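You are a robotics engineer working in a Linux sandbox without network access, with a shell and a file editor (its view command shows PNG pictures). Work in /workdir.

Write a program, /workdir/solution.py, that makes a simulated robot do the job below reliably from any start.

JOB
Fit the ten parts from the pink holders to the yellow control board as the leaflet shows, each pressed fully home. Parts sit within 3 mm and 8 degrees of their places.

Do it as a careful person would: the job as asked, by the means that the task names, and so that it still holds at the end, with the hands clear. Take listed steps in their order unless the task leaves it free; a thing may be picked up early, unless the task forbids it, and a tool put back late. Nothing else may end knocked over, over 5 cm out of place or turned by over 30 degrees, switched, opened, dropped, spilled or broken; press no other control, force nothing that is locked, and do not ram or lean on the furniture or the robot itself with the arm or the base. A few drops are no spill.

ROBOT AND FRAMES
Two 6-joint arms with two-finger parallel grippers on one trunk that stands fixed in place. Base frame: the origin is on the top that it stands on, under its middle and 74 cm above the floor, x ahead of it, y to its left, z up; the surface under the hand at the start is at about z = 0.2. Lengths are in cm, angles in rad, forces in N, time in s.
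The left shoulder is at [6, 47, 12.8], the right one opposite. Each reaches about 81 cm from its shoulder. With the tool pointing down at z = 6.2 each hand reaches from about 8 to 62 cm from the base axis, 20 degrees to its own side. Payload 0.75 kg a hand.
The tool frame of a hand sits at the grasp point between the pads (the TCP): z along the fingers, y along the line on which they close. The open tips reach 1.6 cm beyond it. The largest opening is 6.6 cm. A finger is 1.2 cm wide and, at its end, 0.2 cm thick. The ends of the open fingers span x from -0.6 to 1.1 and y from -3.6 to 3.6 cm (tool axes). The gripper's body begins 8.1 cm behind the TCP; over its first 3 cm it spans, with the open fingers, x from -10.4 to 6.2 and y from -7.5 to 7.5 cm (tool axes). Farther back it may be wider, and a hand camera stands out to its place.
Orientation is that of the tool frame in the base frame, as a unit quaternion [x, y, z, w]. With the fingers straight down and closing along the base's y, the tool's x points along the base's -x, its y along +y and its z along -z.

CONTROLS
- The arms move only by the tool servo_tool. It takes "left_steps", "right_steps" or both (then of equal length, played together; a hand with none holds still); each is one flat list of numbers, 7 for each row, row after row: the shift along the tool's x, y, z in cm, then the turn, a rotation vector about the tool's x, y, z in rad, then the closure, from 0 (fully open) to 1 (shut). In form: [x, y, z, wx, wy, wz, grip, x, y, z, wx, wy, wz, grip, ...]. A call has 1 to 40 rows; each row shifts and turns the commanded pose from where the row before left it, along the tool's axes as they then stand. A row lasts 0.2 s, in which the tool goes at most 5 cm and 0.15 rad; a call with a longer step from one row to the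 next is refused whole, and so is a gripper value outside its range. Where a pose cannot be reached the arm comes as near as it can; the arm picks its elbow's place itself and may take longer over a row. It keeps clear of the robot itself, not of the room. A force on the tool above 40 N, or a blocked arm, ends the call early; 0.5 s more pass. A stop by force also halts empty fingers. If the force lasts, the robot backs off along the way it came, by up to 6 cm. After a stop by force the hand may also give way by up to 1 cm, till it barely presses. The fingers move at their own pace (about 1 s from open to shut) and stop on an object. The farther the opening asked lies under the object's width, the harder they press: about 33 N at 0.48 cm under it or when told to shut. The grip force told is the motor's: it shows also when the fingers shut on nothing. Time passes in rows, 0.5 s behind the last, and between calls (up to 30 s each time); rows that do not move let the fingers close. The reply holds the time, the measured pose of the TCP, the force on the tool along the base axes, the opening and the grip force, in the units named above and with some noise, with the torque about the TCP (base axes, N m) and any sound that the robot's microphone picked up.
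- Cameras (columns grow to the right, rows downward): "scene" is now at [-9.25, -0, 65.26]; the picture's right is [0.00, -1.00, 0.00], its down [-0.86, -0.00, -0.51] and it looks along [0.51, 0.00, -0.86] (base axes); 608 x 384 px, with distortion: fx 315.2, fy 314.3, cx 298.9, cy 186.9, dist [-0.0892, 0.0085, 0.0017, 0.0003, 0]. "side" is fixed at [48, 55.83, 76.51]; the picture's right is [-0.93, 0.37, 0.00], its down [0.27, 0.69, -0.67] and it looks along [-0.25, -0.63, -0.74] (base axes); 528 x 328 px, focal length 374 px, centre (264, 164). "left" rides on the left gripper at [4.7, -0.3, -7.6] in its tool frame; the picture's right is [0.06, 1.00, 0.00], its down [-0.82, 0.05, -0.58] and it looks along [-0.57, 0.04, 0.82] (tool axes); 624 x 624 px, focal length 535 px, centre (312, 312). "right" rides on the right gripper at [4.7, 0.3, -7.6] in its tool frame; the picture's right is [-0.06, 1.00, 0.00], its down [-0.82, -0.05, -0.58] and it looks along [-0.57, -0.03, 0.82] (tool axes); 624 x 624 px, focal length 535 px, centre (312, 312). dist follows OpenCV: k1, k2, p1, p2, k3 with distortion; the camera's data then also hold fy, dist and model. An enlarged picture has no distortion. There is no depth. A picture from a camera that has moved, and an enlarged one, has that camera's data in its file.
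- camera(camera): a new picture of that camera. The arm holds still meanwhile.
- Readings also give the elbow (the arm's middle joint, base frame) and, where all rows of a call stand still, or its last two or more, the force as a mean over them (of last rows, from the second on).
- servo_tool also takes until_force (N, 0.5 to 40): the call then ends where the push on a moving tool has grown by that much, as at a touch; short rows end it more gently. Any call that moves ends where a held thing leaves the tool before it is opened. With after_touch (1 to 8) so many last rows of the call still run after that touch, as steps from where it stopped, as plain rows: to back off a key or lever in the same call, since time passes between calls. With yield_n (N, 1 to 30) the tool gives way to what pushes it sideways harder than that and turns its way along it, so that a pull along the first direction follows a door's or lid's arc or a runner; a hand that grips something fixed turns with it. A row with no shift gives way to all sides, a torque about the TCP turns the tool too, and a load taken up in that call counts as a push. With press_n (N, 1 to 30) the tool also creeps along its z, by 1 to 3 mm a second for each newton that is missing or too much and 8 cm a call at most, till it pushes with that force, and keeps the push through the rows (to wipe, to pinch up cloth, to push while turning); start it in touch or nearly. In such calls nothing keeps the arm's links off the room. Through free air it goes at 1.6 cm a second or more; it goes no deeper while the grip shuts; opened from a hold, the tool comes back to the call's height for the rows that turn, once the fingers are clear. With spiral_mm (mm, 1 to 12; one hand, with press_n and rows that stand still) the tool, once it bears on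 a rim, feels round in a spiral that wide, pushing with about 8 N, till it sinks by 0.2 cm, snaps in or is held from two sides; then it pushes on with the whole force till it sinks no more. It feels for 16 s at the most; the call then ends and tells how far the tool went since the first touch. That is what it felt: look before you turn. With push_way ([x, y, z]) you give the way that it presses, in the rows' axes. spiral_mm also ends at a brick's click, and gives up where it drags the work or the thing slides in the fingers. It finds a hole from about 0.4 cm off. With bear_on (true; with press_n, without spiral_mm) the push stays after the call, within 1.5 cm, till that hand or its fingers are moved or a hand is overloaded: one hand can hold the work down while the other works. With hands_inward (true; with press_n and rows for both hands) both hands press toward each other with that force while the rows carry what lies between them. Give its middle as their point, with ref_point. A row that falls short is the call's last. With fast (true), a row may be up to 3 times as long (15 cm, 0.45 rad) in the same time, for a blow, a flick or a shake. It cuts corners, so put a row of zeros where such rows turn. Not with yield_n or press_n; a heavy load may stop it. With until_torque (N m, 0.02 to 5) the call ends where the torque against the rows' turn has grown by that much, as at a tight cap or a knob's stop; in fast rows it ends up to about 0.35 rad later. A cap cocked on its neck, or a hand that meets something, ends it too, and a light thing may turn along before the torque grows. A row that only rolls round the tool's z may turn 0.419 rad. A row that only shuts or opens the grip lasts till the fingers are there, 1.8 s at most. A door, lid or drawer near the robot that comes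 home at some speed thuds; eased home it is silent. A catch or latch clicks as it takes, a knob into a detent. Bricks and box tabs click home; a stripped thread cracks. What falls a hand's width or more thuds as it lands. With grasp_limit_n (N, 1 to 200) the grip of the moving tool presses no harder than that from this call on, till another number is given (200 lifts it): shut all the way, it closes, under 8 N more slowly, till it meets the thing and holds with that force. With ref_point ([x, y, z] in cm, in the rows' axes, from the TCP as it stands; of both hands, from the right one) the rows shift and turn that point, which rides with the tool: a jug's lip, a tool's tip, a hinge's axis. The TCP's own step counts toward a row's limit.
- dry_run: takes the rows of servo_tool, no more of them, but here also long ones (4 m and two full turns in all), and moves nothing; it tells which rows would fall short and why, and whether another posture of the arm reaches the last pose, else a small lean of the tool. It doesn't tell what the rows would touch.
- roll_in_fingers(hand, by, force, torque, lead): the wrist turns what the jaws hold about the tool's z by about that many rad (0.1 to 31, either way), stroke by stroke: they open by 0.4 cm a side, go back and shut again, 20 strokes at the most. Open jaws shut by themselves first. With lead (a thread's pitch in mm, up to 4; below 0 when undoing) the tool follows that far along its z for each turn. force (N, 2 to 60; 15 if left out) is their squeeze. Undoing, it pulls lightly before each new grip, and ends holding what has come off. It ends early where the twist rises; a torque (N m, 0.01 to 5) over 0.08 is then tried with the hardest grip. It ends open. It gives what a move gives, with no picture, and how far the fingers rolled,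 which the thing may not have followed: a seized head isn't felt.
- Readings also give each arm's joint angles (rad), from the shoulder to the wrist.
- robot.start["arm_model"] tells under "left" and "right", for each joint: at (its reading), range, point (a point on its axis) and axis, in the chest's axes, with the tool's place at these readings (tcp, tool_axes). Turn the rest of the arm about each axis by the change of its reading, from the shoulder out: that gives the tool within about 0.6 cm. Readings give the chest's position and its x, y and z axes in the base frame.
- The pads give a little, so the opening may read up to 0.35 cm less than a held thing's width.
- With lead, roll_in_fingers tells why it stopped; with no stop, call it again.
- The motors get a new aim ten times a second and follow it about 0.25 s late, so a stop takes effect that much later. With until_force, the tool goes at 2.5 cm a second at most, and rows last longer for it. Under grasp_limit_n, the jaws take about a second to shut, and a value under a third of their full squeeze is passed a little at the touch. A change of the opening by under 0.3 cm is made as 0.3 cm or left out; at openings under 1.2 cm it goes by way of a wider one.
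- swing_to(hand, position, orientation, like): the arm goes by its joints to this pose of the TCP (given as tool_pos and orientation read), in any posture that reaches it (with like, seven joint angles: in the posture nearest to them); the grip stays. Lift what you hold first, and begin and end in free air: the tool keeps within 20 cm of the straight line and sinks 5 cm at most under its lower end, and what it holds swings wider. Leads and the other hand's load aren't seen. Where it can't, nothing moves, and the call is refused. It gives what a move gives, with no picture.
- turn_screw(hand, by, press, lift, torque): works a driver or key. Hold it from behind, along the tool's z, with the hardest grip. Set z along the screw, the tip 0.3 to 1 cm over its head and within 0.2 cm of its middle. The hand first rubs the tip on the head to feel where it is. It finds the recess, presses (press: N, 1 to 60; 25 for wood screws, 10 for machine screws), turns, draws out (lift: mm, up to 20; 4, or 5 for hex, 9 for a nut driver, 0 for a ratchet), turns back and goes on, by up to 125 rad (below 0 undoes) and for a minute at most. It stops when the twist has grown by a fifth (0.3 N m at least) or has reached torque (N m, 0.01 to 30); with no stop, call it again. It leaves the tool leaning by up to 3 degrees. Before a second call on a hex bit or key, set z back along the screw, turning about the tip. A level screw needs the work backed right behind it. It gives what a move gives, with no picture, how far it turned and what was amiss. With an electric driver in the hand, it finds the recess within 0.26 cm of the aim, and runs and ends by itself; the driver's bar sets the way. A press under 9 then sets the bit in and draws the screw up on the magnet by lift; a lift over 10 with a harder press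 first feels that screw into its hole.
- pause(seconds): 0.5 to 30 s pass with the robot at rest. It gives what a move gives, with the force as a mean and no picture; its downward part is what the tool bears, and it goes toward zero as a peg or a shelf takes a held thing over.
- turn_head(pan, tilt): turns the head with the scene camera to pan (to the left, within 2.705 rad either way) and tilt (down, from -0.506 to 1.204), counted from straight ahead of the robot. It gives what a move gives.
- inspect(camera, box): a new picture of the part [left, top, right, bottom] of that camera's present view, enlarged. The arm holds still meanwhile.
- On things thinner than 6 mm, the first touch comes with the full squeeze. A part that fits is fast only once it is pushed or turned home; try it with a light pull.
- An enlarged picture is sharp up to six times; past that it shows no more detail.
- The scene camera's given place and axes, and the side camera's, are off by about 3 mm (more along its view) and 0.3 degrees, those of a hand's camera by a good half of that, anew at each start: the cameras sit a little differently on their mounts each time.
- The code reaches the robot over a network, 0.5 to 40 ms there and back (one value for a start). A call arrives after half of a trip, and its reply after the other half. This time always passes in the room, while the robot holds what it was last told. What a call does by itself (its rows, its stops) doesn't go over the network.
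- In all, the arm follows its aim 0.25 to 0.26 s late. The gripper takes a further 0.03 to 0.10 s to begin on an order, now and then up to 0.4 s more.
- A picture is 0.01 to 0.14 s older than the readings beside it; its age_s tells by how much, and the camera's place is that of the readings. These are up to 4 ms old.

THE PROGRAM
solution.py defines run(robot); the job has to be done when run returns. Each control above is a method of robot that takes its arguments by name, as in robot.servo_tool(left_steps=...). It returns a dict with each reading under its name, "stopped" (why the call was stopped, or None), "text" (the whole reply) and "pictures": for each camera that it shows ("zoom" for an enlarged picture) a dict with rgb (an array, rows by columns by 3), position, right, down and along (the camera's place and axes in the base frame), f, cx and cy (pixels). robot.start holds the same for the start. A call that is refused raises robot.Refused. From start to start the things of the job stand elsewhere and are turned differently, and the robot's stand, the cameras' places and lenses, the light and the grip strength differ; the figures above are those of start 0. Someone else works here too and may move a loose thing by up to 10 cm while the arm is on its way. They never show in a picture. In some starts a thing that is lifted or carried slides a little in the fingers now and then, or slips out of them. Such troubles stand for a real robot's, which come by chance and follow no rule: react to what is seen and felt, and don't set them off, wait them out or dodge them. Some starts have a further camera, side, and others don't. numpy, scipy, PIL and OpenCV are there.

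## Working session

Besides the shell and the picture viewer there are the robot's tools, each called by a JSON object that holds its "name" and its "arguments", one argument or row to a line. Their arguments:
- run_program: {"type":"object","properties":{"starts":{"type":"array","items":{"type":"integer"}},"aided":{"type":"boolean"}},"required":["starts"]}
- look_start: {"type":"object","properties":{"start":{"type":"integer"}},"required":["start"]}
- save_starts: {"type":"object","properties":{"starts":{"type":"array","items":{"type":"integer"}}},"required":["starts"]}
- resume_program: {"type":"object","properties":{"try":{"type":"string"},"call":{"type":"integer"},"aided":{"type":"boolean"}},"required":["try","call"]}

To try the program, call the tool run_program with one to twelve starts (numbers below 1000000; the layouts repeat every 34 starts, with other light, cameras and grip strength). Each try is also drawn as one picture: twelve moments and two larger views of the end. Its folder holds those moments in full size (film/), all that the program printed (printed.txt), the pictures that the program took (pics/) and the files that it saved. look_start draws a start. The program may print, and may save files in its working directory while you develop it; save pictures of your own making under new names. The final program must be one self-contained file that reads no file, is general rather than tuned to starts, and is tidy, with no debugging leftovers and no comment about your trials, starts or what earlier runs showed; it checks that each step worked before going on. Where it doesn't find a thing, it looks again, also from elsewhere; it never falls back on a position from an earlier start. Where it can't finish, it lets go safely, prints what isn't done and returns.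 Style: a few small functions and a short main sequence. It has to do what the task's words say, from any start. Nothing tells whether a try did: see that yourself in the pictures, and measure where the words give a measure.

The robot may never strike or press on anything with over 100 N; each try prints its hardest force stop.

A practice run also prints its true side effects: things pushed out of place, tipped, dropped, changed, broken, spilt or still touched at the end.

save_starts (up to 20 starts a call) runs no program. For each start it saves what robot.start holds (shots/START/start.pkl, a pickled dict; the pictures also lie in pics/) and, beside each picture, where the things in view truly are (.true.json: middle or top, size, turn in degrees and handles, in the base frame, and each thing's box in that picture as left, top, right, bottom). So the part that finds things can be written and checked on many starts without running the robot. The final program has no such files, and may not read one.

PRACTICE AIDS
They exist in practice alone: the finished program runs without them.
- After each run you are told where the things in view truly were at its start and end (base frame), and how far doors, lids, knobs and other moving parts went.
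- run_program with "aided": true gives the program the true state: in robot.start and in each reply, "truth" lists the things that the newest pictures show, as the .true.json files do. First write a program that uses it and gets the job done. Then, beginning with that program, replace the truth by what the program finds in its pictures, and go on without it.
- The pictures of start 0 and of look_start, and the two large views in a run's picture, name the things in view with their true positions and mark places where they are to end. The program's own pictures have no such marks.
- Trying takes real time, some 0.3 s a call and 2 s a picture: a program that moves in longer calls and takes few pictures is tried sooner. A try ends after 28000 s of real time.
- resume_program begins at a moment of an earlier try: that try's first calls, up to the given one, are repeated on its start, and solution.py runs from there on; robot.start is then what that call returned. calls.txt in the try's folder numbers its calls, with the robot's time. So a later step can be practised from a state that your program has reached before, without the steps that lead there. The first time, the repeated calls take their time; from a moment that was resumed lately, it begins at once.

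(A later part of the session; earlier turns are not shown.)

```bash
cd /workdir && sed -n 830,1290p solution.py
```

```text
    def board_view(self, hiding, target=None, zoom=1.0):
        """A view of the board, by which the arm also corrects its idea of where it is."""
        view, cell = self.view(target, zoom), self.cell
        view.blockers += cell.on_board() + hiding
        board, share = fit_board(view, cell.board, 12)
        if share > 0.15:
            self.fix = cell.board @ inv(board) @ self.fix
        view = self.posed(view.picture)
        view.blockers += cell.on_board() + [(BOARD, cell.board)]
        return view

    def viewpoint(self, target, heading, slant, distance):
        """The tool pose from which the hand camera looks at a point, with this heading and slant from the vertical."""
        R = rot(z=heading) @ DOWN @ rot(y=0.61 - slant)
        return frame(R, target - R @ (self.mount[:3, 3] + distance * self.mount[:3, 2]))

    def look(self, target, heading, slant=0.6, distance=17.0, drawback=lambda eye: 0.0):
        """Brings the camera as near to the wanted viewpoint as it can get, counting each eye point's drawback too."""
        options = []
        for swing, tilt, back in itertools.product(np.arange(-8, 8) * PI / 8, (0.1, 0.35, 0.6, 0.85, 1.05), (0, 5, 10)):
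            T = self.viewpoint(target, (heading or 0.0) + swing, tilt, distance + back)
            if self.leeway(T) > 0.03:
                options.append((abs(swing) * (heading is not None) + 1.5 * abs(tilt - slant) + 0.12 * back
                                + drawback((T @ self.mount)[:3, 3]), T))
        free = (T for _, T in sorted(options, key=lambda option: option[0]) if self.room(T, self.hand) > 2)
        for T in itertools.islice(free, 12):
            if path := self.route(T):
                return self.travel(T, path)
        raise Setback(f"the {self.side} hand cannot look there")

    def calibrate(self):
        """Finds the joints' zero errors from views of the board."""
        board, sign, sights, gains = self.cell.board, np.sign(SHOULDERS[self.side][1]), [], []
        for heading, slant, distance, y in ((0, 0.6, 26, 0), (-1.5, 0.8, 22, -2), (-1.2, 0.35, 20, 4), (-2.8, 0.6, 19, 3),
                                            (1.5, 0.6, 19, 3), (0.2, 0.85, 18, 5), (0, 0.45, 17, -3)):
            self.look(apply(board, [0, sign * y, 0]), sign * heading, slant, distance)
            view = self.view()
            T, share = fit_board(view, board, 96 if len(sights) < 3 else 48)
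            if share > 0.25:
                gains.append(white_balance(view, T) * self.gain)
                self.gain = np.median(gains, axis=0)
                sights.append((view.joints - self.offset, board @ inv(T) @ view.pose))
                self.adjust(sights)
        self.park()
        if len(sights) < 4:
            raise Setback(f"the {self.side} camera did not make out the board")

    def adjust(self, sights):
        """Fits the zero errors, the base and the camera mount to pairs of joint readings and true camera poses."""
        def misfit(values):
            self.offset, self.base = values[:6], values[6:9]
            self.mount = self.given_mount @ frame(rot(*values[12:]), values[9:12])
            errors = [difference(self.pose(q + self.offset) @ self.mount @ shift(z=12), seen @ shift(z=12)) for q, seen in sights]
            return np.r_[np.ravel(errors / np.repeat([0.1, 0.004], 3)), values / np.repeat([0.05, 0.05, 0.4, 0.15, 0.003], 3)]
        residue = misfit(least_squares(misfit, np.zeros(15), loss="soft_l1", f_scale=2, x_scale="jac").x)


def zoom_box(picture, local, zoom):
    """The box of a camera's picture that is enlarged about a point, given in the camera's axes."""
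    flat, size = local[:2] / local[2], np.array(picture["rgb"].shape[1::-1])
    k1, k2 = picture.get("dist", (0, 0))[:2]
    pixel = flat * (1 + k1 * (flat @ flat) + k2 * (flat @ flat) ** 2) * picture["f"] + [picture["cx"], picture["cy"]]
    corner = np.clip(pixel - size / zoom / 2, 0, size - size / zoom)
    return [int(value) for value in (*corner, *(corner + size / zoom))]


# ---------------------------------------------------------------- the table as the cameras see it

MAP_SCALE = 6
MAP = grid(np.arange(5, 64, 1 / MAP_SCALE), np.arange(-50, 46, 1 / MAP_SCALE))
Sighting = collections.namedtuple("Sighting", "evidence quality pose part place")


class Chart:
    """The table as from above, at one height, pieced together from views that share an eye."""

    def __init__(self, views, height):
        self.eye, self.height = views[0].eye, height
        points = np.dstack([MAP, np.full(MAP.shape[:2], height)])
        self.image = np.zeros(points.shape, "f4")
        for view in views:
            pixels = view.pixels(points)
            self.image[view.inside(pixels)] = view.colours(pixels)[view.inside(pixels)]

    def cover(self, solids):
        """The cells in which nothing appears, or one of these solids other than the bare board, its plate and the holders."""
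        mask = (self.image.sum(2) == 0).astype("u1")
        for paint, corners, _ in sorted(solids, key=lambda solid: solid[1][:, 2].max()):
            bare = paint in ("pink", "yellow", "plate")
            corners = corners[corners[:, 2] > corners[:, 2].max() - 0.1] if bare else corners
            hull = cv2.convexHull(((on_ray(self.eye, corners, self.height)[:, :2] - MAP[0, 0]) * MAP_SCALE).round().astype("i4"))
            cv2.fillConvexPoly(mask, hull, int(not bare))
            cv2.polylines(mask, [hull], True, 1)
        return cv2.dilate(mask, np.ones((3, 3)))

    def outlines(self, mask, least):
        """The outlines, in cm, of a mask's regions that are larger than `least`."""
        contours = cv2.findContours(mask.astype("u1"), cv2.RETR_EXTERNAL, cv2.CHAIN_APPROX_SIMPLE)[0]
        return [(MAP[0, 0] + contour[:, 0] / MAP_SCALE).astype("f4") for contour in contours
                if cv2.contourArea(contour) > least * MAP_SCALE**2]

    def foreground(self, solids):
        """How surely each cell shows a small thing that is none of the solids.

        Such a thing's colour goes on far in no direction, and its edges run all ways."""
        light, free = np.log(self.image + 20), 1 - self.cover(solids).astype("f4")
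        contrast = np.inf
        for angle in np.arange(16) * PI / 8:
            steps = [np.round(reach * MAP_SCALE * np.array([np.sin(angle), np.cos(angle)])).astype(int) for reach in (3, 5.5)]
            far = [((np.roll(light * free[..., None], step, (0, 1)) - light) ** 2).mean(2) for step in steps]
            contrast = np.minimum(contrast, np.maximum(*far))
        odd = (1 - np.exp(-contrast / 0.1**2)) * free
        xx, yy, xy = gradients(self.image)
        weight = cv2.dilate(odd, np.ones((3, 3))) * cv2.erode(free, np.ones((3, 3))) / (xx + yy + 0.03**2)
        xx, yy, xy = [cv2.GaussianBlur(moment * weight, (0, 0), 1.1 * MAP_SCALE) for moment in (xx, yy, xy)]
        return odd * np.minimum(1, (xx * yy - xy * xy) / 0.15**2)

    def candidates(self, part, foreground, count):
        """The places of things, those with most of the part's colour first."""
        paints = part.shape.paint[:2 if part.name == "display" else 1]
        like = np.max([likeness(self.image, np.minimum(paint + glare, 255)) for paint in paints
                       for glare in (0, 75 * (np.ptp(paint) > 90))], axis=0)
        score = cv2.GaussianBlur(foreground * (like + 0.1), (0, 0), 0.9 * MAP_SCALE)
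        peaks = (score == cv2.dilate(score, np.ones((3 * MAP_SCALE + 1,) * 2))) & (score > max(0.02, score.max() / 2 / count))
        return [np.array([*place, self.height]) for place in MAP[peaks][np.argsort(-score[peaks])[:count]]]


def find_holders(views):
    chart, solids = Chart(views, HOLDER_HEIGHT), []
    red, green, blue = chart.image.transpose(2, 0, 1)
    for outline in chart.outlines((red > 1.17 * green) & (blue > 0.85 * green) & (red < 1.7 * green) & (red > 90), 80):
        centre, size, angle = cv2.minAreaRect(outline)
        T = frame(rot(z=np.radians(angle) + PI / 2 * (size[1] > size[0])), [centre[0] + 0.3, centre[1], MAT])
        view = min(views, key=lambda view: norm(view.pixels(T[:3, 3]) - view.size / 2))
        T = fit(HOLDER, T, [view], (1, 1, 0.02, 0.003, 0.003, 0.1), (12, 8, 5, 3))
        solids += placed(HOLDER.solids, T)
    return solids


def find_leaflets(views, board):
    """Wedges that lean back from the long edges, behind the board, at which paper meets the darker mats."""
    light = Chart(views, MAT).image.min(2)
    before = np.roll(cv2.dilate(light, np.ones((1, 11))), 7, axis=1)
    step = np.clip(np.roll(cv2.blur(light, (3, 1)), -3, axis=1) - before, 0, 40) - 14
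    step = np.where(before > 0, step, 0) - 50 * (np.abs(MAP[..., 0] - board[0, 3] - 21) > 8).astype("f4")
    solids = []
    for _ in range(2):
        options = []
        for slope in np.arange(-0.16, 0.17, 0.02):
            sheared = cv2.remap(step, ((MAP - MAP[0, 0] + MAP[..., ::-1] * [slope, 0]) * MAP_SCALE).astype("f4"), None, cv2.INTER_LINEAR)
            sums = cv2.blur(np.pad(sheared, ((18 * MAP_SCALE,) * 2, (0, 0))), (1, 42 * MAP_SCALE), borderType=cv2.BORDER_CONSTANT)
            _, best, _, cell = cv2.minMaxLoc(sums)
            options.append((best, slope, *MAP[0, 0] + np.array(cell) / MAP_SCALE - [0, 18]))
        best, slope, x, middle = max(options)
        if best > 2:
            solids.append(("paper", np.array([[x + slope * y + back, y, z] for y in (middle - 21.7, middle + 21.7)
                                              for back, z in ((0, 0), (12, 27), (21, 0))]), 0.0))
            step[np.abs(MAP[..., 1] - middle) < 22] = -14
    return solids


def find_bystanders(views):
    """Prisms round the things on the green mat, which belong to another job."""
    chart = Chart(views, 0.8)
    red, green, blue = chart.image.transpose(2, 0, 1)
    bare = (green > 1.35 * red) & (green > 1.1 * blue)
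    inside = np.zeros(bare.shape, "u1")
    for outline in chart.outlines(bare, 150):
        cv2.fillConvexPoly(inside, cv2.convexHull(((outline - MAP[0, 0]) * MAP_SCALE).astype("i4")), 1)
    things = cv2.morphologyEx(cv2.erode(inside, np.ones((7, 7))) & ~bare, cv2.MORPH_OPEN, np.ones((5, 5)))
    return [("paper", np.array([[*corner, z] for corner in cv2.boxPoints(cv2.minAreaRect(outline)) for z in (0, 2.4)]), 0.0)
            for outline in chart.outlines(things, 1.5)]


class Cell:
    """The robot and what is known of the table."""

    def __init__(self, robot, parts):
        self.robot, self.reply, self.parts = robot, robot.start, parts
        self.board, self.correction, self.gain = None, np.eye(4), np.ones(3)
        self.scenery, self.bystanders, self.loose, self.fitted = [], [], {}, []
        self.sightings, self.mistakes, self.setbacks = [], [], 0
        self.arms = {side: Arm(self, side) for side in SHOULDERS}
        self.rebuild()

    def rebuild(self):
        """Gathers all that is in the way."""
        self.fixed = ROBOT_BULK + self.scenery + (placed(BOARD_BULK, self.board) if self.board is not None else [])
        for part in self.fitted:
            self.fixed += placed(part.bulk, self.board @ part.seat)
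        loose = [solid for part, T in self.loose.items() for solid in placed(part.bulk, T)]
        self.world = Shape(self.fixed + self.bystanders + loose, 0.7)

    def on_board(self):
        return [(part.shape, self.board @ part.seat) for part in self.fitted]

    def view(self, target, zoom):
        local = apply(inv(self.correction @ camera_pose(self.overview)), target)
        reply = self.robot.inspect(camera="scene", box=zoom_box(self.overview, local, zoom))
        picture = reply["pictures"]["zoom"]
        view = View(picture, self.correction @ camera_pose(picture), self.gain)
        return view

    def photograph(self):
        """Views of the whole table, with both arms out of the way."""
        for arm in self.arms.values():
            arm.park()
        return [self.view(np.array([x, y, 0]), 2.3) for x in (18, 44) for y in (-24, 20)]

    def find_board(self):
        self.reply = self.robot.turn_head(pan=0.0, tilt=1.0)
        self.overview = self.robot.camera(camera="scene")["pictures"]["scene"]
        chart = Chart(self.photograph(), BOARD_HEIGHT)
        yellow = (chart.image[..., :2].min(2) > 2 * chart.image[..., 2] + 15).astype("f4")
        column, row = cv2.minMaxLoc(cv2.blur(yellow, (14 * MAP_SCALE, 22 * MAP_SCALE)))[3]
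        T = shift(*MAP[row, column], BOARD_HEIGHT)
        for _ in range(2):
            view = self.view(T[:3, 3], 4)
            T, share = fit_board(view, T, 48)
            self.gain = self.gain * white_balance(view, T)
        if share < 0.25:
            raise Setback("the control board is not to be seen")
        self.board = frame(rot(z=rotvec(T)[2]), on_ray(view.eye, T[:3, 3], BOARD_HEIGHT))
        self.correction = self.board @ inv(T) @ self.correction
        self.survey()

    def survey(self):
        """Takes new pictures of the table, and seeks more widely for the parts that it is not sure of at first."""
        views = self.photograph()
        self.scenery, self.bystanders, self.loose = find_holders(views) + find_leaflets(views, self.board), [], {}
        chart, hands = Chart(views, 1.2), [solid for arm in self.arms.values() for solid in placed(arm.hand.solids, arm.pose())]
        fresh = []
        for count, least in ((3, 0.62), (8, 0.42)):
            self.rebuild()
            foreground = chart.foreground(self.world.solids + hands)
            fresh += [self.sight(part, place, fresh) for part in self.parts if part not in self.fitted and part not in self.loose
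                      for place in chart.candidates(part, foreground, count)]
            self.loose = self.explain(fresh, least)
        hidden = [seen._replace(evidence=min(seen.evidence, 4)) for seen in self.sightings
                  if seen.quality > 0.55 and seen.part not in self.fitted and not any(new is seen for new in fresh)]
        self.sightings = sorted(fresh + hidden, key=lambda seen: -seen.evidence)
        self.loose = self.explain(self.sightings, 0.42)
        self.bystanders = [solid for solid in find_bystanders(views) if all(
            norm(solid[1].mean(0) - apply(T, part.middle)) > 2.5 for part, T in self.loose.items())]
        self.rebuild()

    def explain(self, sightings, least):
        """Puts each thing down as the part that explains it best; returns those parts' poses."""
        poses = {}
        for seen in sorted(sightings, key=lambda seen: -seen.evidence):
            place = apply(seen.pose, seen.part.middle)
            if (seen.evidence > 2 and seen.quality > least and seen.part not in poses and not self.mistaken(seen.part, place)
                    and all(norm(place - apply(T, other.middle)) > 1.5 for other, T in poses.items())):
                poses[seen.part] = seen.pose
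        return poses

    def sight(self, part, place, fresh):
        """How the part would lie if it were the thing at this place; known already where nothing has moved."""
        for seen in fresh + self.sightings:
            if seen.part is part and norm(seen.place - place) < 0.3:
                return seen
        view = self.view(place, 6)
        view.blockers = [(self.world, np.eye(4))]
        seen = Sighting(*search(part, view, place, self.world, part.rests)[0], part, place)
        return seen

    def forget(self, place):
        self.sightings = [seen for seen in self.sightings if norm((apply(seen.pose, seen.part.middle) - place)[:2]) > 2]

    def mistaken(self, part, place):
        """Whether closer looks have left no hope that the part is at this place."""
        return sum(other is part and norm((place - spot)[:2]) < 1.2 for other, spot in self.mistakes) > 1

    def nearest_arm(self, place):
        return min(self.arms.values(), key=lambda arm: norm(place - SHOULDERS[arm.side]))


# ---------------------------------------------------------------- choosing grasps and poses

Grasp = collections.namedtuple("Grasp", "cost tool width opening")
Meeting = collections.namedtuple("Meeting", "cost grasp pose")
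BY_THE_TABLE = 8.0


def grasps(part, toward, limit):
    """Ways to pinch the part, cheapest first, with the tool at most `limit` off a direction in the part's frame."""
    half, found = part.body / 2, []
    sides = [(spin[:3, 0], part.body[0]) for spin in part.spins] if part.round else [
        (sign * axis, width) for axis, width in zip(np.eye(3)[:2], part.body) for sign in (1, -1)]
    for closing, width in sides + [(sign * UP, 2 * (part.body[2] - part.middle[2])) for sign in (1, -1)]:
        if abs(closing @ toward) > np.sin(min(limit, 0.7)):
            continue
        centre = part.middle if closing[2] else half[2] * UP
        face, unsteady = face_points(part, closing), 2.5 * abs(closing[2]) + 0.12 * (part.body[:2].max() / width - 1)
        straight = unit(toward - closing * (closing @ toward))
        for tilt in np.arange(-4, 5) * 0.2:
            approach = rot(*closing * tilt) @ straight
            off = np.arccos(np.clip(approach @ toward, -1, 1))
            if off > limit:
                continue
            R = np.c_[np.cross(closing, approach), closing, approach]
            deep, wide = [np.min(half / (np.abs(R[:, k]) + 1e-6)) for k in (2, 0)]
            for depth, aside in itertools.product({min(deep - short, 2 - deep) for short in (0.1, 0.22, 0.35, 0.55, 0.8, 1.2)}, (0, -0.45, 0.45)):
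                across, behind = np.abs(face @ R[:, 0] - aside * wide), depth - face @ approach
                area = 0.01 * np.count_nonzero((behind > 0) & (across < 0.6 + 0.3 * behind)) * (1 + part.round)
                cost = unsteady + 1.2 * off + 1.5 * max(0, 1.2 - area) + 0.2 * (deep - depth) + abs(aside)
                tool = frame(R, centre + (depth - TIP) * approach + (aside * wide - 0.25) * R[:, 0])
                found += [Grasp(cost + extra, tool, width, round(min(width + spare, OPENING), 1))
                          for spare, extra in ((1.4, 0), (0.7, 0.5)) if area > 0.3]
    return sorted(found, key=lambda grasp: grasp.cost)


def face_points(part, closing):
    """Points, a millimetre apart and counted from its middle, of the face on which a pad can bear."""
    first = np.array([1.0, 0, 0]) if closing[2] else UP
    axes = np.array([first, np.cross(closing, first)])
    half = np.abs(axes) @ part.body / 2 - 0.08
    if part.round:
        half = np.array([half[0] * (0.7 if closing[2] else 1), 0.7 if closing[2] else 0.3])
    return grid(*(np.arange(0.05 - extent, extent, 0.1) for extent in half)).reshape(-1, 2) @ axes


def strain(arm, T, margin=0.0):
    """The cost of an awkward posture."""
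    q = arm.solve(T) - arm.offset
    room = leeway(arm.side, q)
    return np.inf if room < 0.02 + margin else 4 * max(0, 0.15 - room) + 3 * max(0, 0.85 - q[2]) + 2 * max(0, 0.6 - q[4])


def tightness(gap, least, ample):
    """The cost of passing this close."""
    return np.inf if gap < least else 1.5 * max(0, ample - gap) / (ample - least)


def plan_insertion(arm, part, tool, width, margin=0.0):
    """The cost of seating the part with this grasp, and the seat, in the turn that suits best."""
    best, slant = (np.inf, None), np.arccos(np.clip(-tool[2, 2], -1, 1))
    lever = norm(apply(tool, [0.25, 0, 1.0])[:2])
    for spin in part.spins if slant < 0.7 - margin else ():
        seat = arm.cell.board @ part.seat @ spin
        T = seat @ tool
        facing_out = unit(part.seat[:2, 3] + [0.01, 0]) @ -T[:2, 0]
        cost = 1.5 * slant + lever + strain(arm, T, margin) + strain(arm, shift(z=4) @ T, margin) + 0.2 * (1 + facing_out)
        if cost < best[0]:
            cost += tightness(clearance(hand_shape(round(width + 0.8, 1)), T, arm.cell.world), margin - 0.03, 0.45)
            best = (cost, seat) if cost < best[0] else best
    return best


def receiving_grasps(arm, part):
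    """The grasps from above with which this arm can seat the part, cheapest first."""
    found, known = [], {}
    for grasp in grasps(part, -UP, 0.45):
        if norm(apply(grasp.tool, [0.25, 0, 1.0])[:2]) < 0.7:
            kind = tuple((grasp.tool[2] if len(part.spins) > 1 else grasp.tool.ravel()).round(2)) + (grasp.width,)
            if kind not in known:
                known[kind] = plan_insertion(arm, part, grasp.tool, grasp.width, 0.08)[0]
            found += [grasp._replace(cost=grasp.cost + known[kind])] * bool(known[kind] < np.inf)
    return sorted(found, key=lambda grasp: grasp.cost)


def plan_meeting(giver, tool, width, offers, margin=0.0):
    """The taker's grasp and the part's pose for handing it over low above the free table, or None."""
    taker, hand, usable = giver.other, hand_shape(round(width, 1)), []
    for offer in offers:
        if len(usable) >= 4 and offer.cost >= sorted(grasp.cost for grasp in usable)[3]:
            break
        gap, relative = np.inf, inv(tool) @ offer.tool
        for opening, back in [(offer.width, 0)] + [(offer.opening, back) for back in (0, 1.5, 3.2, 5)]:
            gap = min(gap, clearance(hand_shape(round(opening, 1)), relative @ shift(z=-back), hand))
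            if gap < 0.03 + 2 * margin:
                break
        else:
            usable.append(offer._replace(cost=offer.cost + (2 if margin else 1) * tightness(gap, 0.03, 0.45)))
    inward, options = -np.sign(SHOULDERS[giver.side][1]) * PI / 2, []
    for offer in sorted(usable, key=lambda grasp: grasp.cost)[:4]:
        for swing, slant, roll in itertools.product((-1, -0.6, 0, 0.6, 1), (0.45, 0.8, 1.15, 1.5), np.arange(12) * PI / 6):
            R = rot(z=inward + swing) @ rot(y=PI - slant) @ rot(z=roll) @ tool[:3, :3].T
            facing = R @ offer.tool[:3, 2]
            if facing[2] < 0.15 and facing[1] * inward < 0.1:
                for x, z in ((15, 9), (17, 14), (22, 18)):
                    T = frame(R, (x, 0, z))
                    cost = offer.cost + 0.08 * z + strain(giver, T @ tool, margin) + strain(taker, T @ offer.tool, margin)
                    options += [Meeting(cost, offer, T)] * bool(cost < np.inf)
    for meeting in sorted(options, key=lambda option: option.cost):
        poses = [(arm, meeting.pose @ grip @ shift(z=-back))
                 for arm, grip in ((giver, tool), (taker, meeting.grasp.tool)) for back in (0, 5)]
        if all(arm.leeway(T) > 0.03 + margin and apply(T, hand.corners)[:, 2].min() > 3
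               and clearance(hand, T, arm.cell.world) > 2 for arm, T in poses):
            return meeting
    return None


def plan_pick(arm, part, T):
    """The best grasp of a loose part, or None; its cost counts the whole way to the socket."""
    floor = np.clip(apply(T, part.shape.corners)[:, 2].min(), MAT - 0.4, MAT)
    offers, options = None, []
    for grasp in grasps(part, T[:3, :3].T @ -UP, 0.85):
        if len(options) >= 200 or (options and grasp.cost > min(option.cost for option in options) + 4):
            break
        tool, hand = T @ grasp.tool, hand_shape(grasp.opening)
        cost = grasp.cost + tightness(apply(tool, hand.corners)[:, 2].min() - floor, 0.04, 0.05)
        cost += cost < np.inf and strain(arm, tool) + strain(arm, tool @ shift(z=-5))
        if cost < np.inf:
            gap = min(clearance(hand, tool @ shift(z=-back), arm.cell.world) for back in (0, 1.5, 4))
            cost += tightness(gap, -0.1, 0.5) + 20 * max(0, 0.12 - gap)
            cost += 1.5 * sum(alike(tool, missed, 1.2) for missed in arm.misses)
        options += [grasp._replace(cost=cost)] * bool(cost < np.inf)
    best, tried = None, []
    for grasp in sorted(options, key=lambda option: option.cost):
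        if (best and grasp.cost + 1 > best.cost) or len(tried) == 24:
            break
        if any(norm(difference(grasp.tool, other) * [1, 1, 1, 1.5, 1.5, 1.5]) < 0.4 for other in tried):
            continue
        tried.append(grasp.tool)
        rest = plan_insertion(arm, part, grasp.tool, grasp.width, 0.08)[0]
        if rest == np.inf:
            offers = receiving_grasps(arm.other, part) if offers is None else offers
            meeting = plan_meeting(arm, grasp.tool, grasp.width, offers, 0.06)
            rest = 1 + meeting.cost if meeting else np.inf
        grasp = grasp._replace(cost=grasp.cost + min(rest, BY_THE_TABLE + layings(part, grasp.tool, grasp.width)[0][0]))
        best = grasp if best is None or grasp.cost < best.cost else best
    return best


def best_pick(cell, part, T):
    """The arm that had best take the part and its grasp; no grasp if neither can get at it."""
    plans = [(arm, grasp) for arm in cell.arms.values() if (grasp := plan_pick(arm, part, T))]
    return min(plans, key=lambda plan: plan[1].cost, default=(cell.nearest_arm(T[:3, 3]), None))


def layings(part, tool, width):
    """Ways to set down the part from this grasp, cheapest first: cost, the part's direction that is up, its height.

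    The part tips over onto the face that is lowest, which had better not be its top."""
    hand, found = hand_shape(round(min(width + 1.2, OPENING), 1)).corners, []
    spare = np.where(hand[:, 2] < 0, 1.0, 0.05)
    for lean in itertools.product((0, -0.25, 0.25, -0.5, 0.5, -0.7, 0.7), np.arange(-1.05, 1.1, 0.15)):
        up = tool[:3, :3] @ rot(*lean) @ -UP
        lowest = (part.shape.corners @ up).min()
        drop = max(0, lowest - (apply(tool, hand) @ up - spare).min())
        face = np.abs(up / part.body).argmax()
        fall = np.arccos(min(1, norm(up[:2]) if part.round and face < 2 else abs(up[face])))
        awkward = 5 * np.clip(4 + 3 * np.abs(up / part.body)[:2].max() * part.body[2] / up[2], 0, 1) if up[2] < 0 else 0
        found.append((3 * drop + 1.5 * fall + awkward + 0.5 * norm(lean) + 0.5 * (face == 1), up, MAT + drop - lowest))
    return sorted(found, key=lambda laying: laying[0])


def plan_parking(arm, part, held):
    """The tool pose that sets the held part down on the free table where both arms reach it."""
    cell, hand, options = arm.cell, hand_shape(round(min(arm.gap + 1.2, OPENING), 1)), []
    spots = np.array([[x, y, 3.0] for x in (12, 15, 18, 21) for y in range(-16, 17, 4)])
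    crowding = np.maximum(0, 5.5 - np.minimum(cell.world.distance(spots), cell.world.distance(spots - 2.5 * UP)))
    crowding += 0.08 * np.abs(spots[:, 1]) + 0.1 * np.abs(spots[:, 0] - 16)
    for cost, up, height in layings(part, inv(held), arm.gap)[:16]:
        for i, yaw in itertools.product(np.argsort(crowding)[:5], np.arange(12) * PI / 6):
            R = rot(z=yaw) @ raising(up)
            T = frame(R, [*(spots[i] - R @ part.middle)[:2], height]) @ inv(held)
            options.append((cost + crowding[i] + sum(strain(arm, pose) for pose in (T, shift(z=4) @ T, T @ shift(z=-4))), T))
    for cost, T in sorted(options, key=lambda option: option[0]):
        if cost < np.inf and min(clearance(hand, T @ shift(z=-back), cell.world) for back in (0, 4)) > 1:
```

```bash
cd /workdir && sed -n 1290,1745p solution.py
```

```text
        if cost < np.inf and min(clearance(hand, T @ shift(z=-back), cell.world) for back in (0, 4)) > 1:
            return T
    raise Setback(f"no room to lay the {part.name} down")


# ---------------------------------------------------------------- finding and taking a part

class Track:
    """Where a part is, and the evidence gathered so far for that pose and for each of its twins."""

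    def __init__(self, part, pose):
        self.part, self.pose, self.votes = part, pose, np.zeros(len(part.twins))
        self.width, self.quality, self.evidence = None, 0.0, 0.0

    def update(self, view, spread, anchor=np.eye(4), vote=True):
        """Refines the pose, which is kept relative to the anchor, and tells how well the view bears it out."""
        part = self.part
        T, patch = follow(part, anchor @ self.pose, view, spread, anchor[:3, :3])
        if vote and part.twins[1:]:
            poses = [fit(part.shape, T @ twin, [view], spread, (4, 3), axes=anchor[:3, :3]) for twin in part.twins]
            self.votes += [patch.evidence(pose) for pose in poses]
            T, self.votes = poses[self.votes.argmax()], np.roll(self.votes, -self.votes.argmax())
        self.pose, self.quality, self.evidence = inv(anchor) @ T, quality(part.shape, T, view), patch.evidence(T)
        return self.quality


def scout(cell, part):
    """Looks over the table with the hand cameras for a part that the scene camera does not show."""
    near_board = [apply(cell.board, [x, y, -2]) for x, y in ((9, 7), (9, -7), (0, 13), (0, -13), (0, 0))]
    for spot in near_board + [np.array([x, y, 0.5]) for y in (-36, -16, 4, 24) for x in (14, 30, 46)]:
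        arm = cell.nearest_arm(spot)
        arm.other.park()
        arm.open(OPENING)
        try:
            arm.look(spot, np.arctan2(*(cell.board[:3, 3] - spot)[1::-1]), slant=0.2, distance=24)
        except Setback:
            continue
        view = arm.view()
        known = cell.world.solids + [("paper", corners, 0) for _, corners, _ in placed(view.blockers[0][0].solids, view.tool)]
        view.blockers.append((cell.world, np.eye(4)))
        chart = Chart([view], 1.2)
        for place in chart.candidates(part, chart.foreground(known), 3):
            evidence, share, T = search(part, view, place, cell.world, part.rests)[0]
            if evidence > 3.5 and share > 0.4 and not cell.mistaken(part, apply(T, part.middle)):
                return T
    cell.mistakes = [mistake for mistake in cell.mistakes if mistake[0] is not part]
    raise Setback(f"the {part.name} is nowhere to be seen")


def guess_pose(cell, part):
    """The likeliest pose of a loose part, which from here on no longer counts as being in the way."""
    guess = cell.loose.pop(part, None)
    cell.rebuild()
    if guess is not None:
        return guess
    others = [apply(T, other.middle) for other, T in cell.loose.items()]
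    for seen in cell.sightings:
        place = apply(seen.pose, seen.part.middle)
        if seen.part is part and seen.evidence > 1.5 and not cell.mistaken(part, place) and all(
                norm(place - other) > 1.5 for other in others):
            return seen.pose
    return scout(cell, part)


def close_view(arm, part, T, heading):
    place, corners = apply(T, part.middle), apply(T, part.shape.corners)
    arm.look(place, heading, drawback=lambda eye: 8 * arm.cell.world.hides(eye, corners).mean())
    view = arm.view(place, 1.6)
    view.blockers.append((arm.cell.world, np.eye(4)))
    return view


def has_colour(cell, part, views, T):
    """Whether the thing at this pose has the part's hue rather than that of another part of the same shape."""
    def hue(colour):
        return np.arctan2(colour @ [0, 0.866, -0.866], colour @ [1, -0.5, -0.5])
    inner = apply(T, (np.array(list(itertools.product((-0.3, 0, 0.3), repeat=3))) + UP / 2) * part.body)
    seen = np.median([hue(view.colours(view.pixels(inner)[None])[0]) for view in views])
    paints = [other.shape.paint[0] for other in cell.parts if np.allclose(other.body, part.body)]
    return (max(paints, key=lambda paint: np.cos(hue(paint) - seen)) == part.shape.paint[0]).all()


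def examine(arm, part, guess):
    """Looks at a loose part from two sides and tells how it lies."""
    cell, place, spread = arm.cell, apply(guess, part.middle), (0.3, 0.3, 0.3, 0.08, 0.08, 0.08)
    arm.other.park()
    arm.open(OPENING)
    along = place - SHOULDERS[arm.side] if abs(guess[2, 2]) > 0.9 else guess[:3, 2]
    first = close_view(arm, part, guess, np.arctan2(along[1], along[0]) + 0.5 + 1.1 * cell.setbacks)
    found = search_closely(part, first, place, cell.world)
    if found[0][0] > 2:
        second = close_view(arm, part, found[0][2], np.arctan2(first.pose[1, 2], first.pose[0, 2]) + 2.2)
        again = [(evidence, *follow(part, T, second, spread)) for evidence, _, T in found[:6]]
        track, results = Track(part, max(again, key=lambda entry: entry[0] + entry[2].evidence(entry[1]))[1]), []
        for view, vote in ((second, True), (first, True), (second, False)):
            results.append((track.update(view, spread, vote=vote), track.evidence))
        shares, evidences = zip(*results[1:])
        if min(shares) > 0.48 and min(evidences) > 1.5 and sum(evidences) > 8 and has_colour(cell, part, (first, second), track.pose):
            return track
    cell.mistakes += [(part, place)] * (1 if found[0][0] > 5 else 2)
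    raise Setback(f"the {part.name} is not where it seemed to be")


def squared(part, held):
    """The nearest pose in the fingers in which the gripped faces lie flat on the pads."""
    across = held[1, :3]
    k = np.abs(across).argmax()
    normal = unit(across * ([1, 1, 0] if part.round and k < 2 else np.eye(3)[k]))
    return held @ shift(*part.middle) @ turn(*np.cross(normal, across)) @ shift(*-part.middle)


def close_in(arm, track, grasp, anchor):
    """Brings the open hand round the part, looking at it again on the way, and shuts it."""
    part, pose = track.part, track.pose
    arm.open(grasp.opening)
    arm.travel(anchor() @ pose @ grasp.tool @ shift(z=-5))
    for back, spread in ((5, 0.45), (2.2, 0.2)):
        arm.settle(anchor() @ pose @ grasp.tool @ shift(z=-back), 0.3)
        view = arm.view()
        view.blockers.append((arm.cell.world, np.eye(4)))
        if track.update(view, (spread, spread, spread, 0.05, 0.05, 0.05), anchor()) < 0.38:
            raise Setback(f"lost sight of the {part.name}")
        pose = min((track.pose @ twin for twin in part.twins), key=lambda T: norm(rotvec(inv(T) @ pose)))
    arm.settle(anchor() @ pose @ grasp.tool, 0.12, pace=0.6)
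    held = squared(part, inv(arm.pose()) @ anchor() @ track.pose)
    held[1, 3] -= apply(held, part.middle)[1]
    arm.open(0)
    if not max(0.08, grasp.width - 0.55) < arm.gap < grasp.width + 0.4:
        arm.open(grasp.opening)
        raise Setback(f"missed the {part.name}")
    track.pose, track.width, track.quality, arm.held = held, grasp.width, np.inf, track


def check_hold(arm, view=None):
    """Measures anew how the part sits in the fingers, and seeks it more widely where it may have slid."""
    track, part, spread = arm.held, arm.held.part, (0.15, 0.15, 0.15, 0.006, 0.06, 0.006)
    if arm.gap < 0.06:
        arm.held = None
        raise Setback(f"the {part.name} has slipped out")
    view, before = view or arm.view(), track.quality
    track.pose = squared(part, track.pose)
    if track.update(view, spread, view.tool, vote=before == np.inf) < min(0.85 * before, 0.7):
        T = view.tool @ track.pose
        patch = Patch(part, view, apply(T, part.middle), 1.2)
        slid = [patch.slide(view.tool @ shift(z=1 + z) @ turn(y=pitch) @ shift(z=-1) @ track.pose, view.tool[:3, 2])
                for pitch in np.arange(-0.75, 0.8, 0.15) for z in (-0.4, 0, 0.4, 0.8)]
        poses = [fit(part.shape, pose, [view], spread, axes=view.tool[:3, :3]) for _, pose in sorted(slid, key=lambda s: -s[0])[:4]]
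        best = max(poses, key=patch.evidence)
        if patch.evidence(best) > patch.evidence(T) + 2.5:
            track.pose = inv(view.tool) @ best
            track.update(view, spread, view.tool, vote=False)
    if track.quality < 0.3 or abs(arm.gap - track.width) > 0.7:
        raise Setback(f"the {part.name} sits askew in the fingers")


def back_off(arm, distance):
    """Draws the hand back along its fingers."""
    arm.glide(arm.pose() @ shift(z=-distance), learn=False)


def lift(arm, height):
    """Raises the hand, leaning to or from the shoulder where the arm needs the room."""
    T = arm.pose()
    outward = unit(np.r_[(T[:3, 3] - SHOULDERS[arm.side])[:2], 0])
    goals = [shift(*UP * height + outward * lean * height) @ T for lean in (0, 0.4, -0.4, 0.8, -0.8)]
    arm.glide(max(goals, key=lambda goal: min(arm.leeway(goal), 0.02)), 1.5, learn=False)


def pick(cell, part):
    """Takes a loose part; returns the arm that holds it."""
    guess = guess_pose(cell, part)
    track = examine(best_pick(cell, part, guess)[0], part, guess)
    arm, grasp = best_pick(cell, part, track.pose)
    if not grasp:
        raise Setback(f"no way to get at the {part.name}")
    arm.other.park()
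    cell.forget(apply(track.pose, part.middle))
    arm.misses.append(track.pose @ grasp.tool)
    close_in(arm, track, grasp, lambda: np.eye(4))
    before = arm.pose()
    back_off(arm, 3)
    if norm((arm.pose() - before)[:3, 3]) < 1:
        let_go(arm, 1.0, 4)
        raise Setback(f"the {part.name} does not come free")
    lift(arm, 4)
    check_hold(arm)
    return arm


def let_go(arm, spare, distance):
    arm.held = None
    arm.open(min(OPENING, arm.gap + spare))
    back_off(arm, distance)


def put_down(arm):
    goal = plan_parking(arm, arm.held.part, arm.held.pose)
    arm.travel(shift(z=4) @ goal)
    arm.glide(shift(z=1.5) @ goal)
    arm.glide(shift(z=-0.15) @ goal, 0.5, learn=False)
    let_go(arm, 1.2, 4)
    lift(arm, 3)


def hand_over(giver):
    """Passes the held part to the other hand, if that can take it from above. Returns the arm that has it then."""
    taker, track = giver.other, giver.held
    offers = receiving_grasps(taker, track.part)
    for _ in range(3):
        before, meeting = track.pose, plan_meeting(giver, inv(track.pose), track.width, offers)
        if meeting is None:
            break
        giver.travel(meeting.pose @ inv(track.pose))
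        check_hold(giver)
        if alike(track.pose, before, 0.4):
            close_in(taker, track, meeting.grasp, giver.pose)
            let_go(giver, 1.6, 5)
            check_hold(taker)
            giver.park()
            return taker
    return giver


# ---------------------------------------------------------------- seating a part

def watch(arm, part):
    """Brings the other hand's camera to where it sees a part in or over its socket from another side than this one."""
    cell, tool = arm.cell, arm.pose()
    seat = cell.board @ part.seat
    points = apply(seat @ shift(z=0.5), part.shape.points[::12])
    hand = Shape(placed(arm.hand.solids, shift(z=-2) @ tool), 5)
    own, outward = unit((tool @ arm.mount - seat)[:3, 3]), np.sign(SHOULDERS[arm.other.side][1])

    def drawback(eye):
        way = unit(eye - seat[:3, 3])
        hidden = (cell.world.hides(eye, points) | hand.hides(eye, points)).mean()
        return 5 * hidden + 2 * (way @ own) ** 2 + 1.5 * abs(way @ tool[:3, 0]) + 20 * max(0, -way[1] * outward)
    arm.other.open(OPENING)
    arm.other.look(seat[:3, 3] + UP, None, 0.9, 22, drawback)


def two_views(arm, part, T):
    """Both hand cameras' views of a part that has about this pose at its socket."""
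    views = [arm.board_view([(part.shape, T)])]
    return views + [arm.other.board_view([(part.shape, T)], T[:3, 3], 1.5)]


class Approach:
    """Steers the tip of a held part into its socket."""

    def __init__(self, arm, seat):
        self.arm, self.seat, self.track, self.part = arm, seat, arm.held, arm.held.part
        self.mouth, self.trim = apply(seat, self.part.tip + self.part.stroke * UP), np.zeros(3)

    @property
    def tip(self):
        return apply(self.track.pose, self.part.tip)

    def measure(self):
        """Finds with both cameras how the part sits in the fingers. Tells how far its tip is under the socket's mouth."""
        track, shape, spread = self.track, self.part.shape, (0.3, 0.1, 0.3, 0.05, 0.12, 0.03)
        views = two_views(self.arm, self.part, self.arm.pose() @ track.pose)
        tool, best = views[0].tool, (0.0, None)
        for pitch, slide in [(0, 0), *itertools.product((0, -0.15, 0.15, -0.3, 0.3), (0, -0.4, 0.4))]:
            T = fit(shape, tool @ shift(z=1 + slide) @ turn(y=pitch) @ shift(z=-1) @ track.pose, views, spread, (12, 8, 5, 3, 3), axes=tool[:3, :3])
            best = max(best, (np.mean([quality(shape, T, view) for view in views]), T), key=lambda entry: entry[0])
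            if best[0] > 0.72:
                break
        if best[0] < 0.4:
            check_hold(self.arm)
            raise Setback(f"lost sight of the {self.part.name}")
        track.pose = inv(tool) @ best[1]
        return (self.mouth - apply(tool, self.tip))[2]

    def hover(self, aside, height):
        goal = shift(*aside + self.trim) @ self.seat @ shift(z=self.part.stroke + height) @ inv(self.track.pose)
        if self.arm.leeway(goal) < -0.1 or norm(self.trim) > 1.5 or not self.arm.glide(goal, 0.4, learn=False):
            raise Setback(f"the {self.part.name} cannot be brought over its socket")

    def error(self, aside, height):
        view = self.arm.board_view([(self.part.shape, self.arm.pose() @ self.track.pose)])
        error = apply(view.tool, self.tip) - self.mouth - aside - height * UP
        return error

    def lower(self, aside):
        """Comes down till the tip hovers close over the aim, then lets it sink. Tells how far under the mouth it got."""
        self.hover(aside, 1.0)
        self.measure()
        for attempt in range(6):
            self.hover(aside, 1.0)
            self.hover(aside, 0.25)
            error = self.error(aside, 0.25)
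            self.trim -= error * (0.8 if norm(error[:2]) > 0.2 else 0.4)
            if norm(error[:2]) < 0.06 + 0.012 * attempt:
                break
        self.arm.dive(error[2] + 0.4, 6, self.tip)
        depth = self.measure()
        return depth

    def enter(self):
        """Finds the hole and presses the part into it."""
        self.arm.snapped = False
        self.measure()
        self.hover(np.zeros(3), 1.6)
        self.trim -= 0.8 * self.error(np.zeros(3), 1.6)
        for attempt, (x, y) in enumerate(((0, 0), (0, 0), (0, 0), (0.07, 0), (-0.07, 0), (0, 0.07), (0, -0.07), (0, 0))):
            depth = self.lower(np.array([x, y, 0]))
            if 0.03 < depth < 0.25:
                self.arm.push(17, self.tip, rest=4)
                depth = self.measure()
            if depth > (0.07 if attempt else 0.1):
                self.arm.press((17, 22, 26, 30, 33), self.tip)
                if self.arm.snapped or self.measure() > (0.2 if attempt else 0.3):
                    return
        raise Setback(f"the {self.part.name} does not go in")


def insert(arm, seat):
    """Puts the held part into its socket, presses it and lets go. Tells whether it snapped home."""
    track = arm.held
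    arm.travel(seat @ shift(z=track.part.stroke + 2.8) @ inv(track.pose))
    check_hold(arm)
    watch(arm, track.part)
    Approach(arm, seat).enter()
    let_go(arm, 1.0, 4)
    return arm.snapped


def standing(cell, views, part):
    """How far a part stands above its seat; None if the views do not show it in its socket."""
    seat = cell.board @ part.seat
    patches = [Patch(part, view, apply(seat, part.middle), 1.0) for view in views]
    T = max((seat @ shift(z=z) for z in np.arange(-0.1, part.stroke + 0.1, 0.05)),
            key=lambda T: sum(patch.score(T)[0] for patch in patches))
    T = fit(part.shape, T, views, (0.03, 0.03, 0.3, 0.02, 0.02, 0.02), (5, 3, 3))
    there = any(quality(part.shape, T, patch.view) > 0.48 and patch.evidence(T) > 1 for patch in patches)
    return (T - seat)[2, 3] if there and norm((T - seat)[:2, 3]) < 0.2 else None


def tamp(cell, part, proud, forces):
    """Presses on top of a part with the shut fingertips. Returns the arm that did."""
    tip, top = np.array([0.25, 0, TIP]), cell.board @ part.seat @ shift(z=part.body[2] + proud)
    options = [(strain(arm, T) + strain(arm, shift(z=4) @ T) + norm(lean) + tightness(clearance(hand_shape(0.0), T, cell.world), 0, 1), arm, T)
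               for arm in cell.arms.values() for yaw in (-PI / 2, PI / 2) for lean in itertools.product((0, -0.3, 0.3), repeat=2)
               for T in [top @ turn(*lean) @ turn(z=yaw) @ frame(DOWN) @ shift(*-tip)]]
    _, arm, goal = min(options, key=lambda option: option[0])
    arm.other.park()
    arm.travel(shift(z=3) @ goal)
    arm.open(0)
    arm.board_view([(part.shape, cell.board @ part.seat)])
    for height in (1.2, 0.4):
        arm.settle(shift(z=height) @ goal, 0.1, pace=0.4)
    arm.snapped = False
    arm.dive(0.6, 6, tip)
    arm.press(forces, tip)
    back_off(arm, 4)
    arm.open(OPENING)
    return arm


def secure(arm, part, snapped):
    """Sees to it that a part in its socket is fully home. Tells whether it is in its socket at all."""
    cell = arm.cell
    for forces, allowed in (((20, 27, 33), 0.12 if snapped else -1), ((25, 48), 0.18), ((25, 60), 0.22), ((), 0.28)):
        if arm.other.parked:
            watch(arm, part)
        proud = standing(cell, two_views(arm, part, cell.board @ part.seat), part)
        if proud is None:
            return False
        if proud < allowed:
            cell.fitted.append(part)
            cell.rebuild()
            lift(arm, 4)
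            return True
        if forces:
            arm = tamp(cell, part, proud, forces)
    raise Setback(f"the {part.name} does not go fully home")


def found_in_socket(cell, part):
    """Whether the part is in its socket already, as after a slip; it is then pressed home."""
    place = (cell.board @ part.seat)[:3, 3]
    if part in cell.loose and norm(apply(cell.loose[part], part.middle)[:2] - place[:2]) > 1.5:
        return False
    view = cell.view(place, 6)
    view.blockers = cell.on_board() + [(BOARD, cell.board)]
    if standing(cell, [view], part) is None:
        return False
    cell.loose.pop(part, None)
    cell.rebuild()
    arm = cell.nearest_arm(place)
    arm.open(OPENING)
    arm.look(place, 0.0, distance=15)
    return secure(arm, part, False)


# ---------------------------------------------------------------- the job

def fit_part(cell, part):
    cell.survey()
    if found_in_socket(cell, part):
        return
    arm = next((arm for arm in cell.arms.values() if arm.held and arm.held.part is part), None) or pick(cell, part)
    seat = plan_insertion(arm, part, inv(arm.held.pose), arm.held.width)[1]
    if seat is None:
        arm = hand_over(arm)
        seat = plan_insertion(arm, part, inv(arm.held.pose), arm.held.width)[1]
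    if seat is None:
        raise Setback(f"the {part.name} has to be taken anew from the table")
    if not secure(arm, part, insert(arm, seat)):
        raise Setback(f"the {part.name} is not in its socket")


def clear_hands(cell):
    """Lays down what is held and parks both arms, the empty hand first."""
    for arm in sorted(cell.arms.values(), key=lambda arm: arm.held is not None):
        for _ in range(3):
            try:
                arm.bias = np.zeros(6)
                if arm.held:
                    lift(arm, 4)
                    put_down(arm)
                elif arm.room(arm.pose(), arm.hand) < 3:
                    let_go(arm, 1.0, 4)
                    lift(arm, 3)
                arm.park()
                break
            except (Setback, cell.robot.Refused) as trouble:
                print("While clearing the hands:", trouble)


def persist(cell, step, attempts):
    """Tries a step till it works; tells whether it did."""
    for cell.setbacks in range(attempts):
        try:
            step()
            return True
        except Exception as trouble:
            print("Setback:", trouble)
            clear_hands(cell)
    return False


def run(robot):
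    cell = Cell(robot, parts_in_order())
    set_up = [cell.find_board] + [arm.calibrate for arm in cell.arms.values()]
    if all(persist(cell, step, 3) for step in set_up):
        for part in cell.parts * 2:
            if part not in cell.fitted:
                persist(cell, functools.partial(fit_part, cell, part), 10)
    clear_hands(cell)
    missing = [part.name for part in cell.parts if part not in cell.fitted]
    print("Not done: " + ", ".join(missing) if missing else "All ten parts are fitted.")
```

```bash
cd /workdir
ls runs/037_start83/pics | wc -l; ls runs/037_start83/pics | tail -5; awk '$1>=640' runs/037_start83/calls.txt | awk '{printf "%s:%s:%s ", $1,$2,substr($4,1,3)} END{print ""}' | fold -w 200
```

```text
768
936_zoom.png
943_right.json
943_right.png
944_zoom.json
944_zoom.png
640:991.9:ins 641:993.5:ins 642:1006.3:ser 643:1008.9:ser 644:1008.9:ins 645:1014.5:ser 646:1014.6:ins 647:1026.5:ser 648:1031.5:ser 649:1032.5:ser 650:1032.5:cam 651:1034.0:ser 652:1034.1:cam 653:103
5.8:ser 654:1036.7:ser 655:1037.9:ser 656:1039.2:ser 657:1040.6:ser 658:1040.6:cam 659:1045.0:ser 660:1045.0:cam 661:1046.3:ser 662:1055.2:ser 663:1056.8:ser 664:1057.7:ser 665:1058.9:ser 666:1058.9:c
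am 667:1060.4:ser 668:1061.3:ser 669:1061.4:cam 670:1063.1:ser 671:1064.0:ser 672:1065.4:ser 673:1067.1:ser 674:1067.2:cam 675:1072.3:ser 676:1073.1:swi 677:1083.2:ser 678:1087.2:ser 679:1087.2:cam 68
0:1088.5:ser 681:1094.0:ser 682:1094.0:cam 683:1094.2:ins 684:1095.7:ser 685:1095.7:cam 686:1097.1:ser 687:1097.2:cam 688:1097.3:ins 689:1098.4:ser 690:1099.8:ser 691:1099.8:cam 692:1101.0:ser 693:110
2.4:ser 694:1102.4:cam 695:1104.8:ser 696:1104.9:cam 697:1105.0:ins 698:1107.1:ser 699:1107.2:cam 700:1107.3:ins 701:1108.8:ser 702:1110.1:ser 703:1111.5:ser 704:1112.8:ser 705:1113.8:ser 706:1115.5:s
er 707:1116.5:ser 708:1118.2:ser 709:1118.3:cam 710:1118.4:ins 711:1120.2:ser 712:1125.5:ser 713:1126.3:swi 714:1130.2:ser 715:1130.9:swi 716:1131.0:ins 717:1131.0:ins 718:1131.0:ins 719:1131.1:ins 72
0:1143.0:ser 721:1145.0:ser 722:1145.0:ins 723:1156.8:ser 724:1156.9:ins 725:1162.5:ser 726:1163.2:swi 727:1163.3:ins 728:1163.3:ins 729:1163.4:ins 730:1163.4:ins 731:1173.5:ser 732:1176.6:ser 733:117
6.7:ins 734:1189.5:ser 735:1189.5:ins 736:1195.5:ser 737:1196.2:swi 738:1196.3:ins 739:1196.3:ins 740:1196.4:ins 741:1196.4:ins 742:1197.4:ins 743:1198.8:ins 744:1202.2:ser 745:1206.8:ser 746:1206.8:i
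ns 747:1219.8:ser 748:1219.8:ins 749:1221.4:ser 750:1223.0:ser 751:1224.3:ser 752:1227.9:ser 753:1228.7:swi 754:1228.7:ins 755:1228.8:ins 756:1228.8:ins 757:1228.8:ins 758:1232.5:ser 759:1238.1:ser 76
0:1238.1:ins 761:1248.5:ser 762:1248.5:ins 763:1251.5:ser 764:1252.3:swi 765:1252.3:ins 766:1252.4:ins 767:1252.4:ins 768:1252.5:ins 769:1253.9:ins 770:1255.1:ins 771:1256.3:ins 772:1257.4:ins 773:125
8.7:ins 774:1261.1:ins 775:1267.7:ser 776:1270.5:ser 777:1270.5:ins 778:1276.5:ser 779:1276.5:ins 780:1281.2:ser 781:1288.0:ser 782:1289.0:ser 783:1289.0:cam 784:1290.5:ser 785:1290.6:cam 786:1292.3:s
er 787:1293.2:ser 788:1294.9:ser 789:1296.4:ser 790:1297.9:ser 791:1297.9:cam 792:1301.0:ser 793:1301.1:cam 794:1301.9:ser 795:1306.0:ser 796:1306.1:cam 797:1306.2:ins 798:1307.9:ser 799:1308.0:cam 80
0:1309.4:ser 801:1309.5:cam 802:1309.6:ins 803:1310.9:ser 804:1312.1:ser 805:1312.1:cam 806:1313.3:ser 807:1314.5:ser 808:1314.5:cam 809:1315.8:ser 810:1317.1:ser 811:1317.2:cam 812:1319.6:ser 813:131
9.6:cam 814:1319.7:ins 815:1321.9:ser 816:1321.9:cam 817:1322.0:ins 818:1323.6:ser 819:1324.6:ser 820:1326.3:ser 821:1327.3:ser 822:1329.0:ser 823:1329.1:cam 824:1329.2:ins 825:1330.9:ser 826:1335.7:s
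er 827:1336.5:swi 828:1339.7:ser 829:1340.5:swi 830:1340.5:ins 831:1340.5:ins 832:1340.6:ins 833:1340.7:ins 834:1341.6:ins 835:1345.2:ser 836:1348.5:ser 837:1348.5:ins 838:1353.3:ser 839:1353.3:ins 84
0:1358.9:ser 841:1360.2:ser 842:1361.2:ser 843:1362.2:ser 844:1362.2:cam 845:1363.7:ser 846:1363.7:cam 847:1365.6:ser 848:1366.7:ser 849:1368.1:ser 850:1369.4:ser 851:1369.5:cam 852:1373.7:ser 853:137
3.7:cam 854:1374.5:ser 855:1379.3:ser 856:1379.3:cam 857:1379.5:ins 858:1381.0:ser 859:1381.1:cam 860:1382.3:ser 861:1382.4:cam 862:1382.5:ins 863:1383.6:ser 864:1384.7:ser 865:1384.8:cam 866:1386.2:s
er 867:1387.4:ser 868:1387.4:cam 869:1388.7:ser 870:1389.8:ser 871:1389.9:cam 872:1391.3:ser 873:1392.5:ser 874:1392.5:cam 875:1395.0:ser 876:1395.0:cam 877:1395.2:ins 878:1397.4:ser 879:1398.7:ser 88
0:1399.7:ser 881:1401.4:ser 882:1402.4:ser 883:1404.1:ser 884:1404.2:cam 885:1404.3:ins 886:1406.0:ser 887:1406.8:ser 888:1408.3:ser 889:1409.7:ser 890:1414.3:ser 891:1415.1:swi 892:1418.5:ser 893:141
9.3:swi 
```

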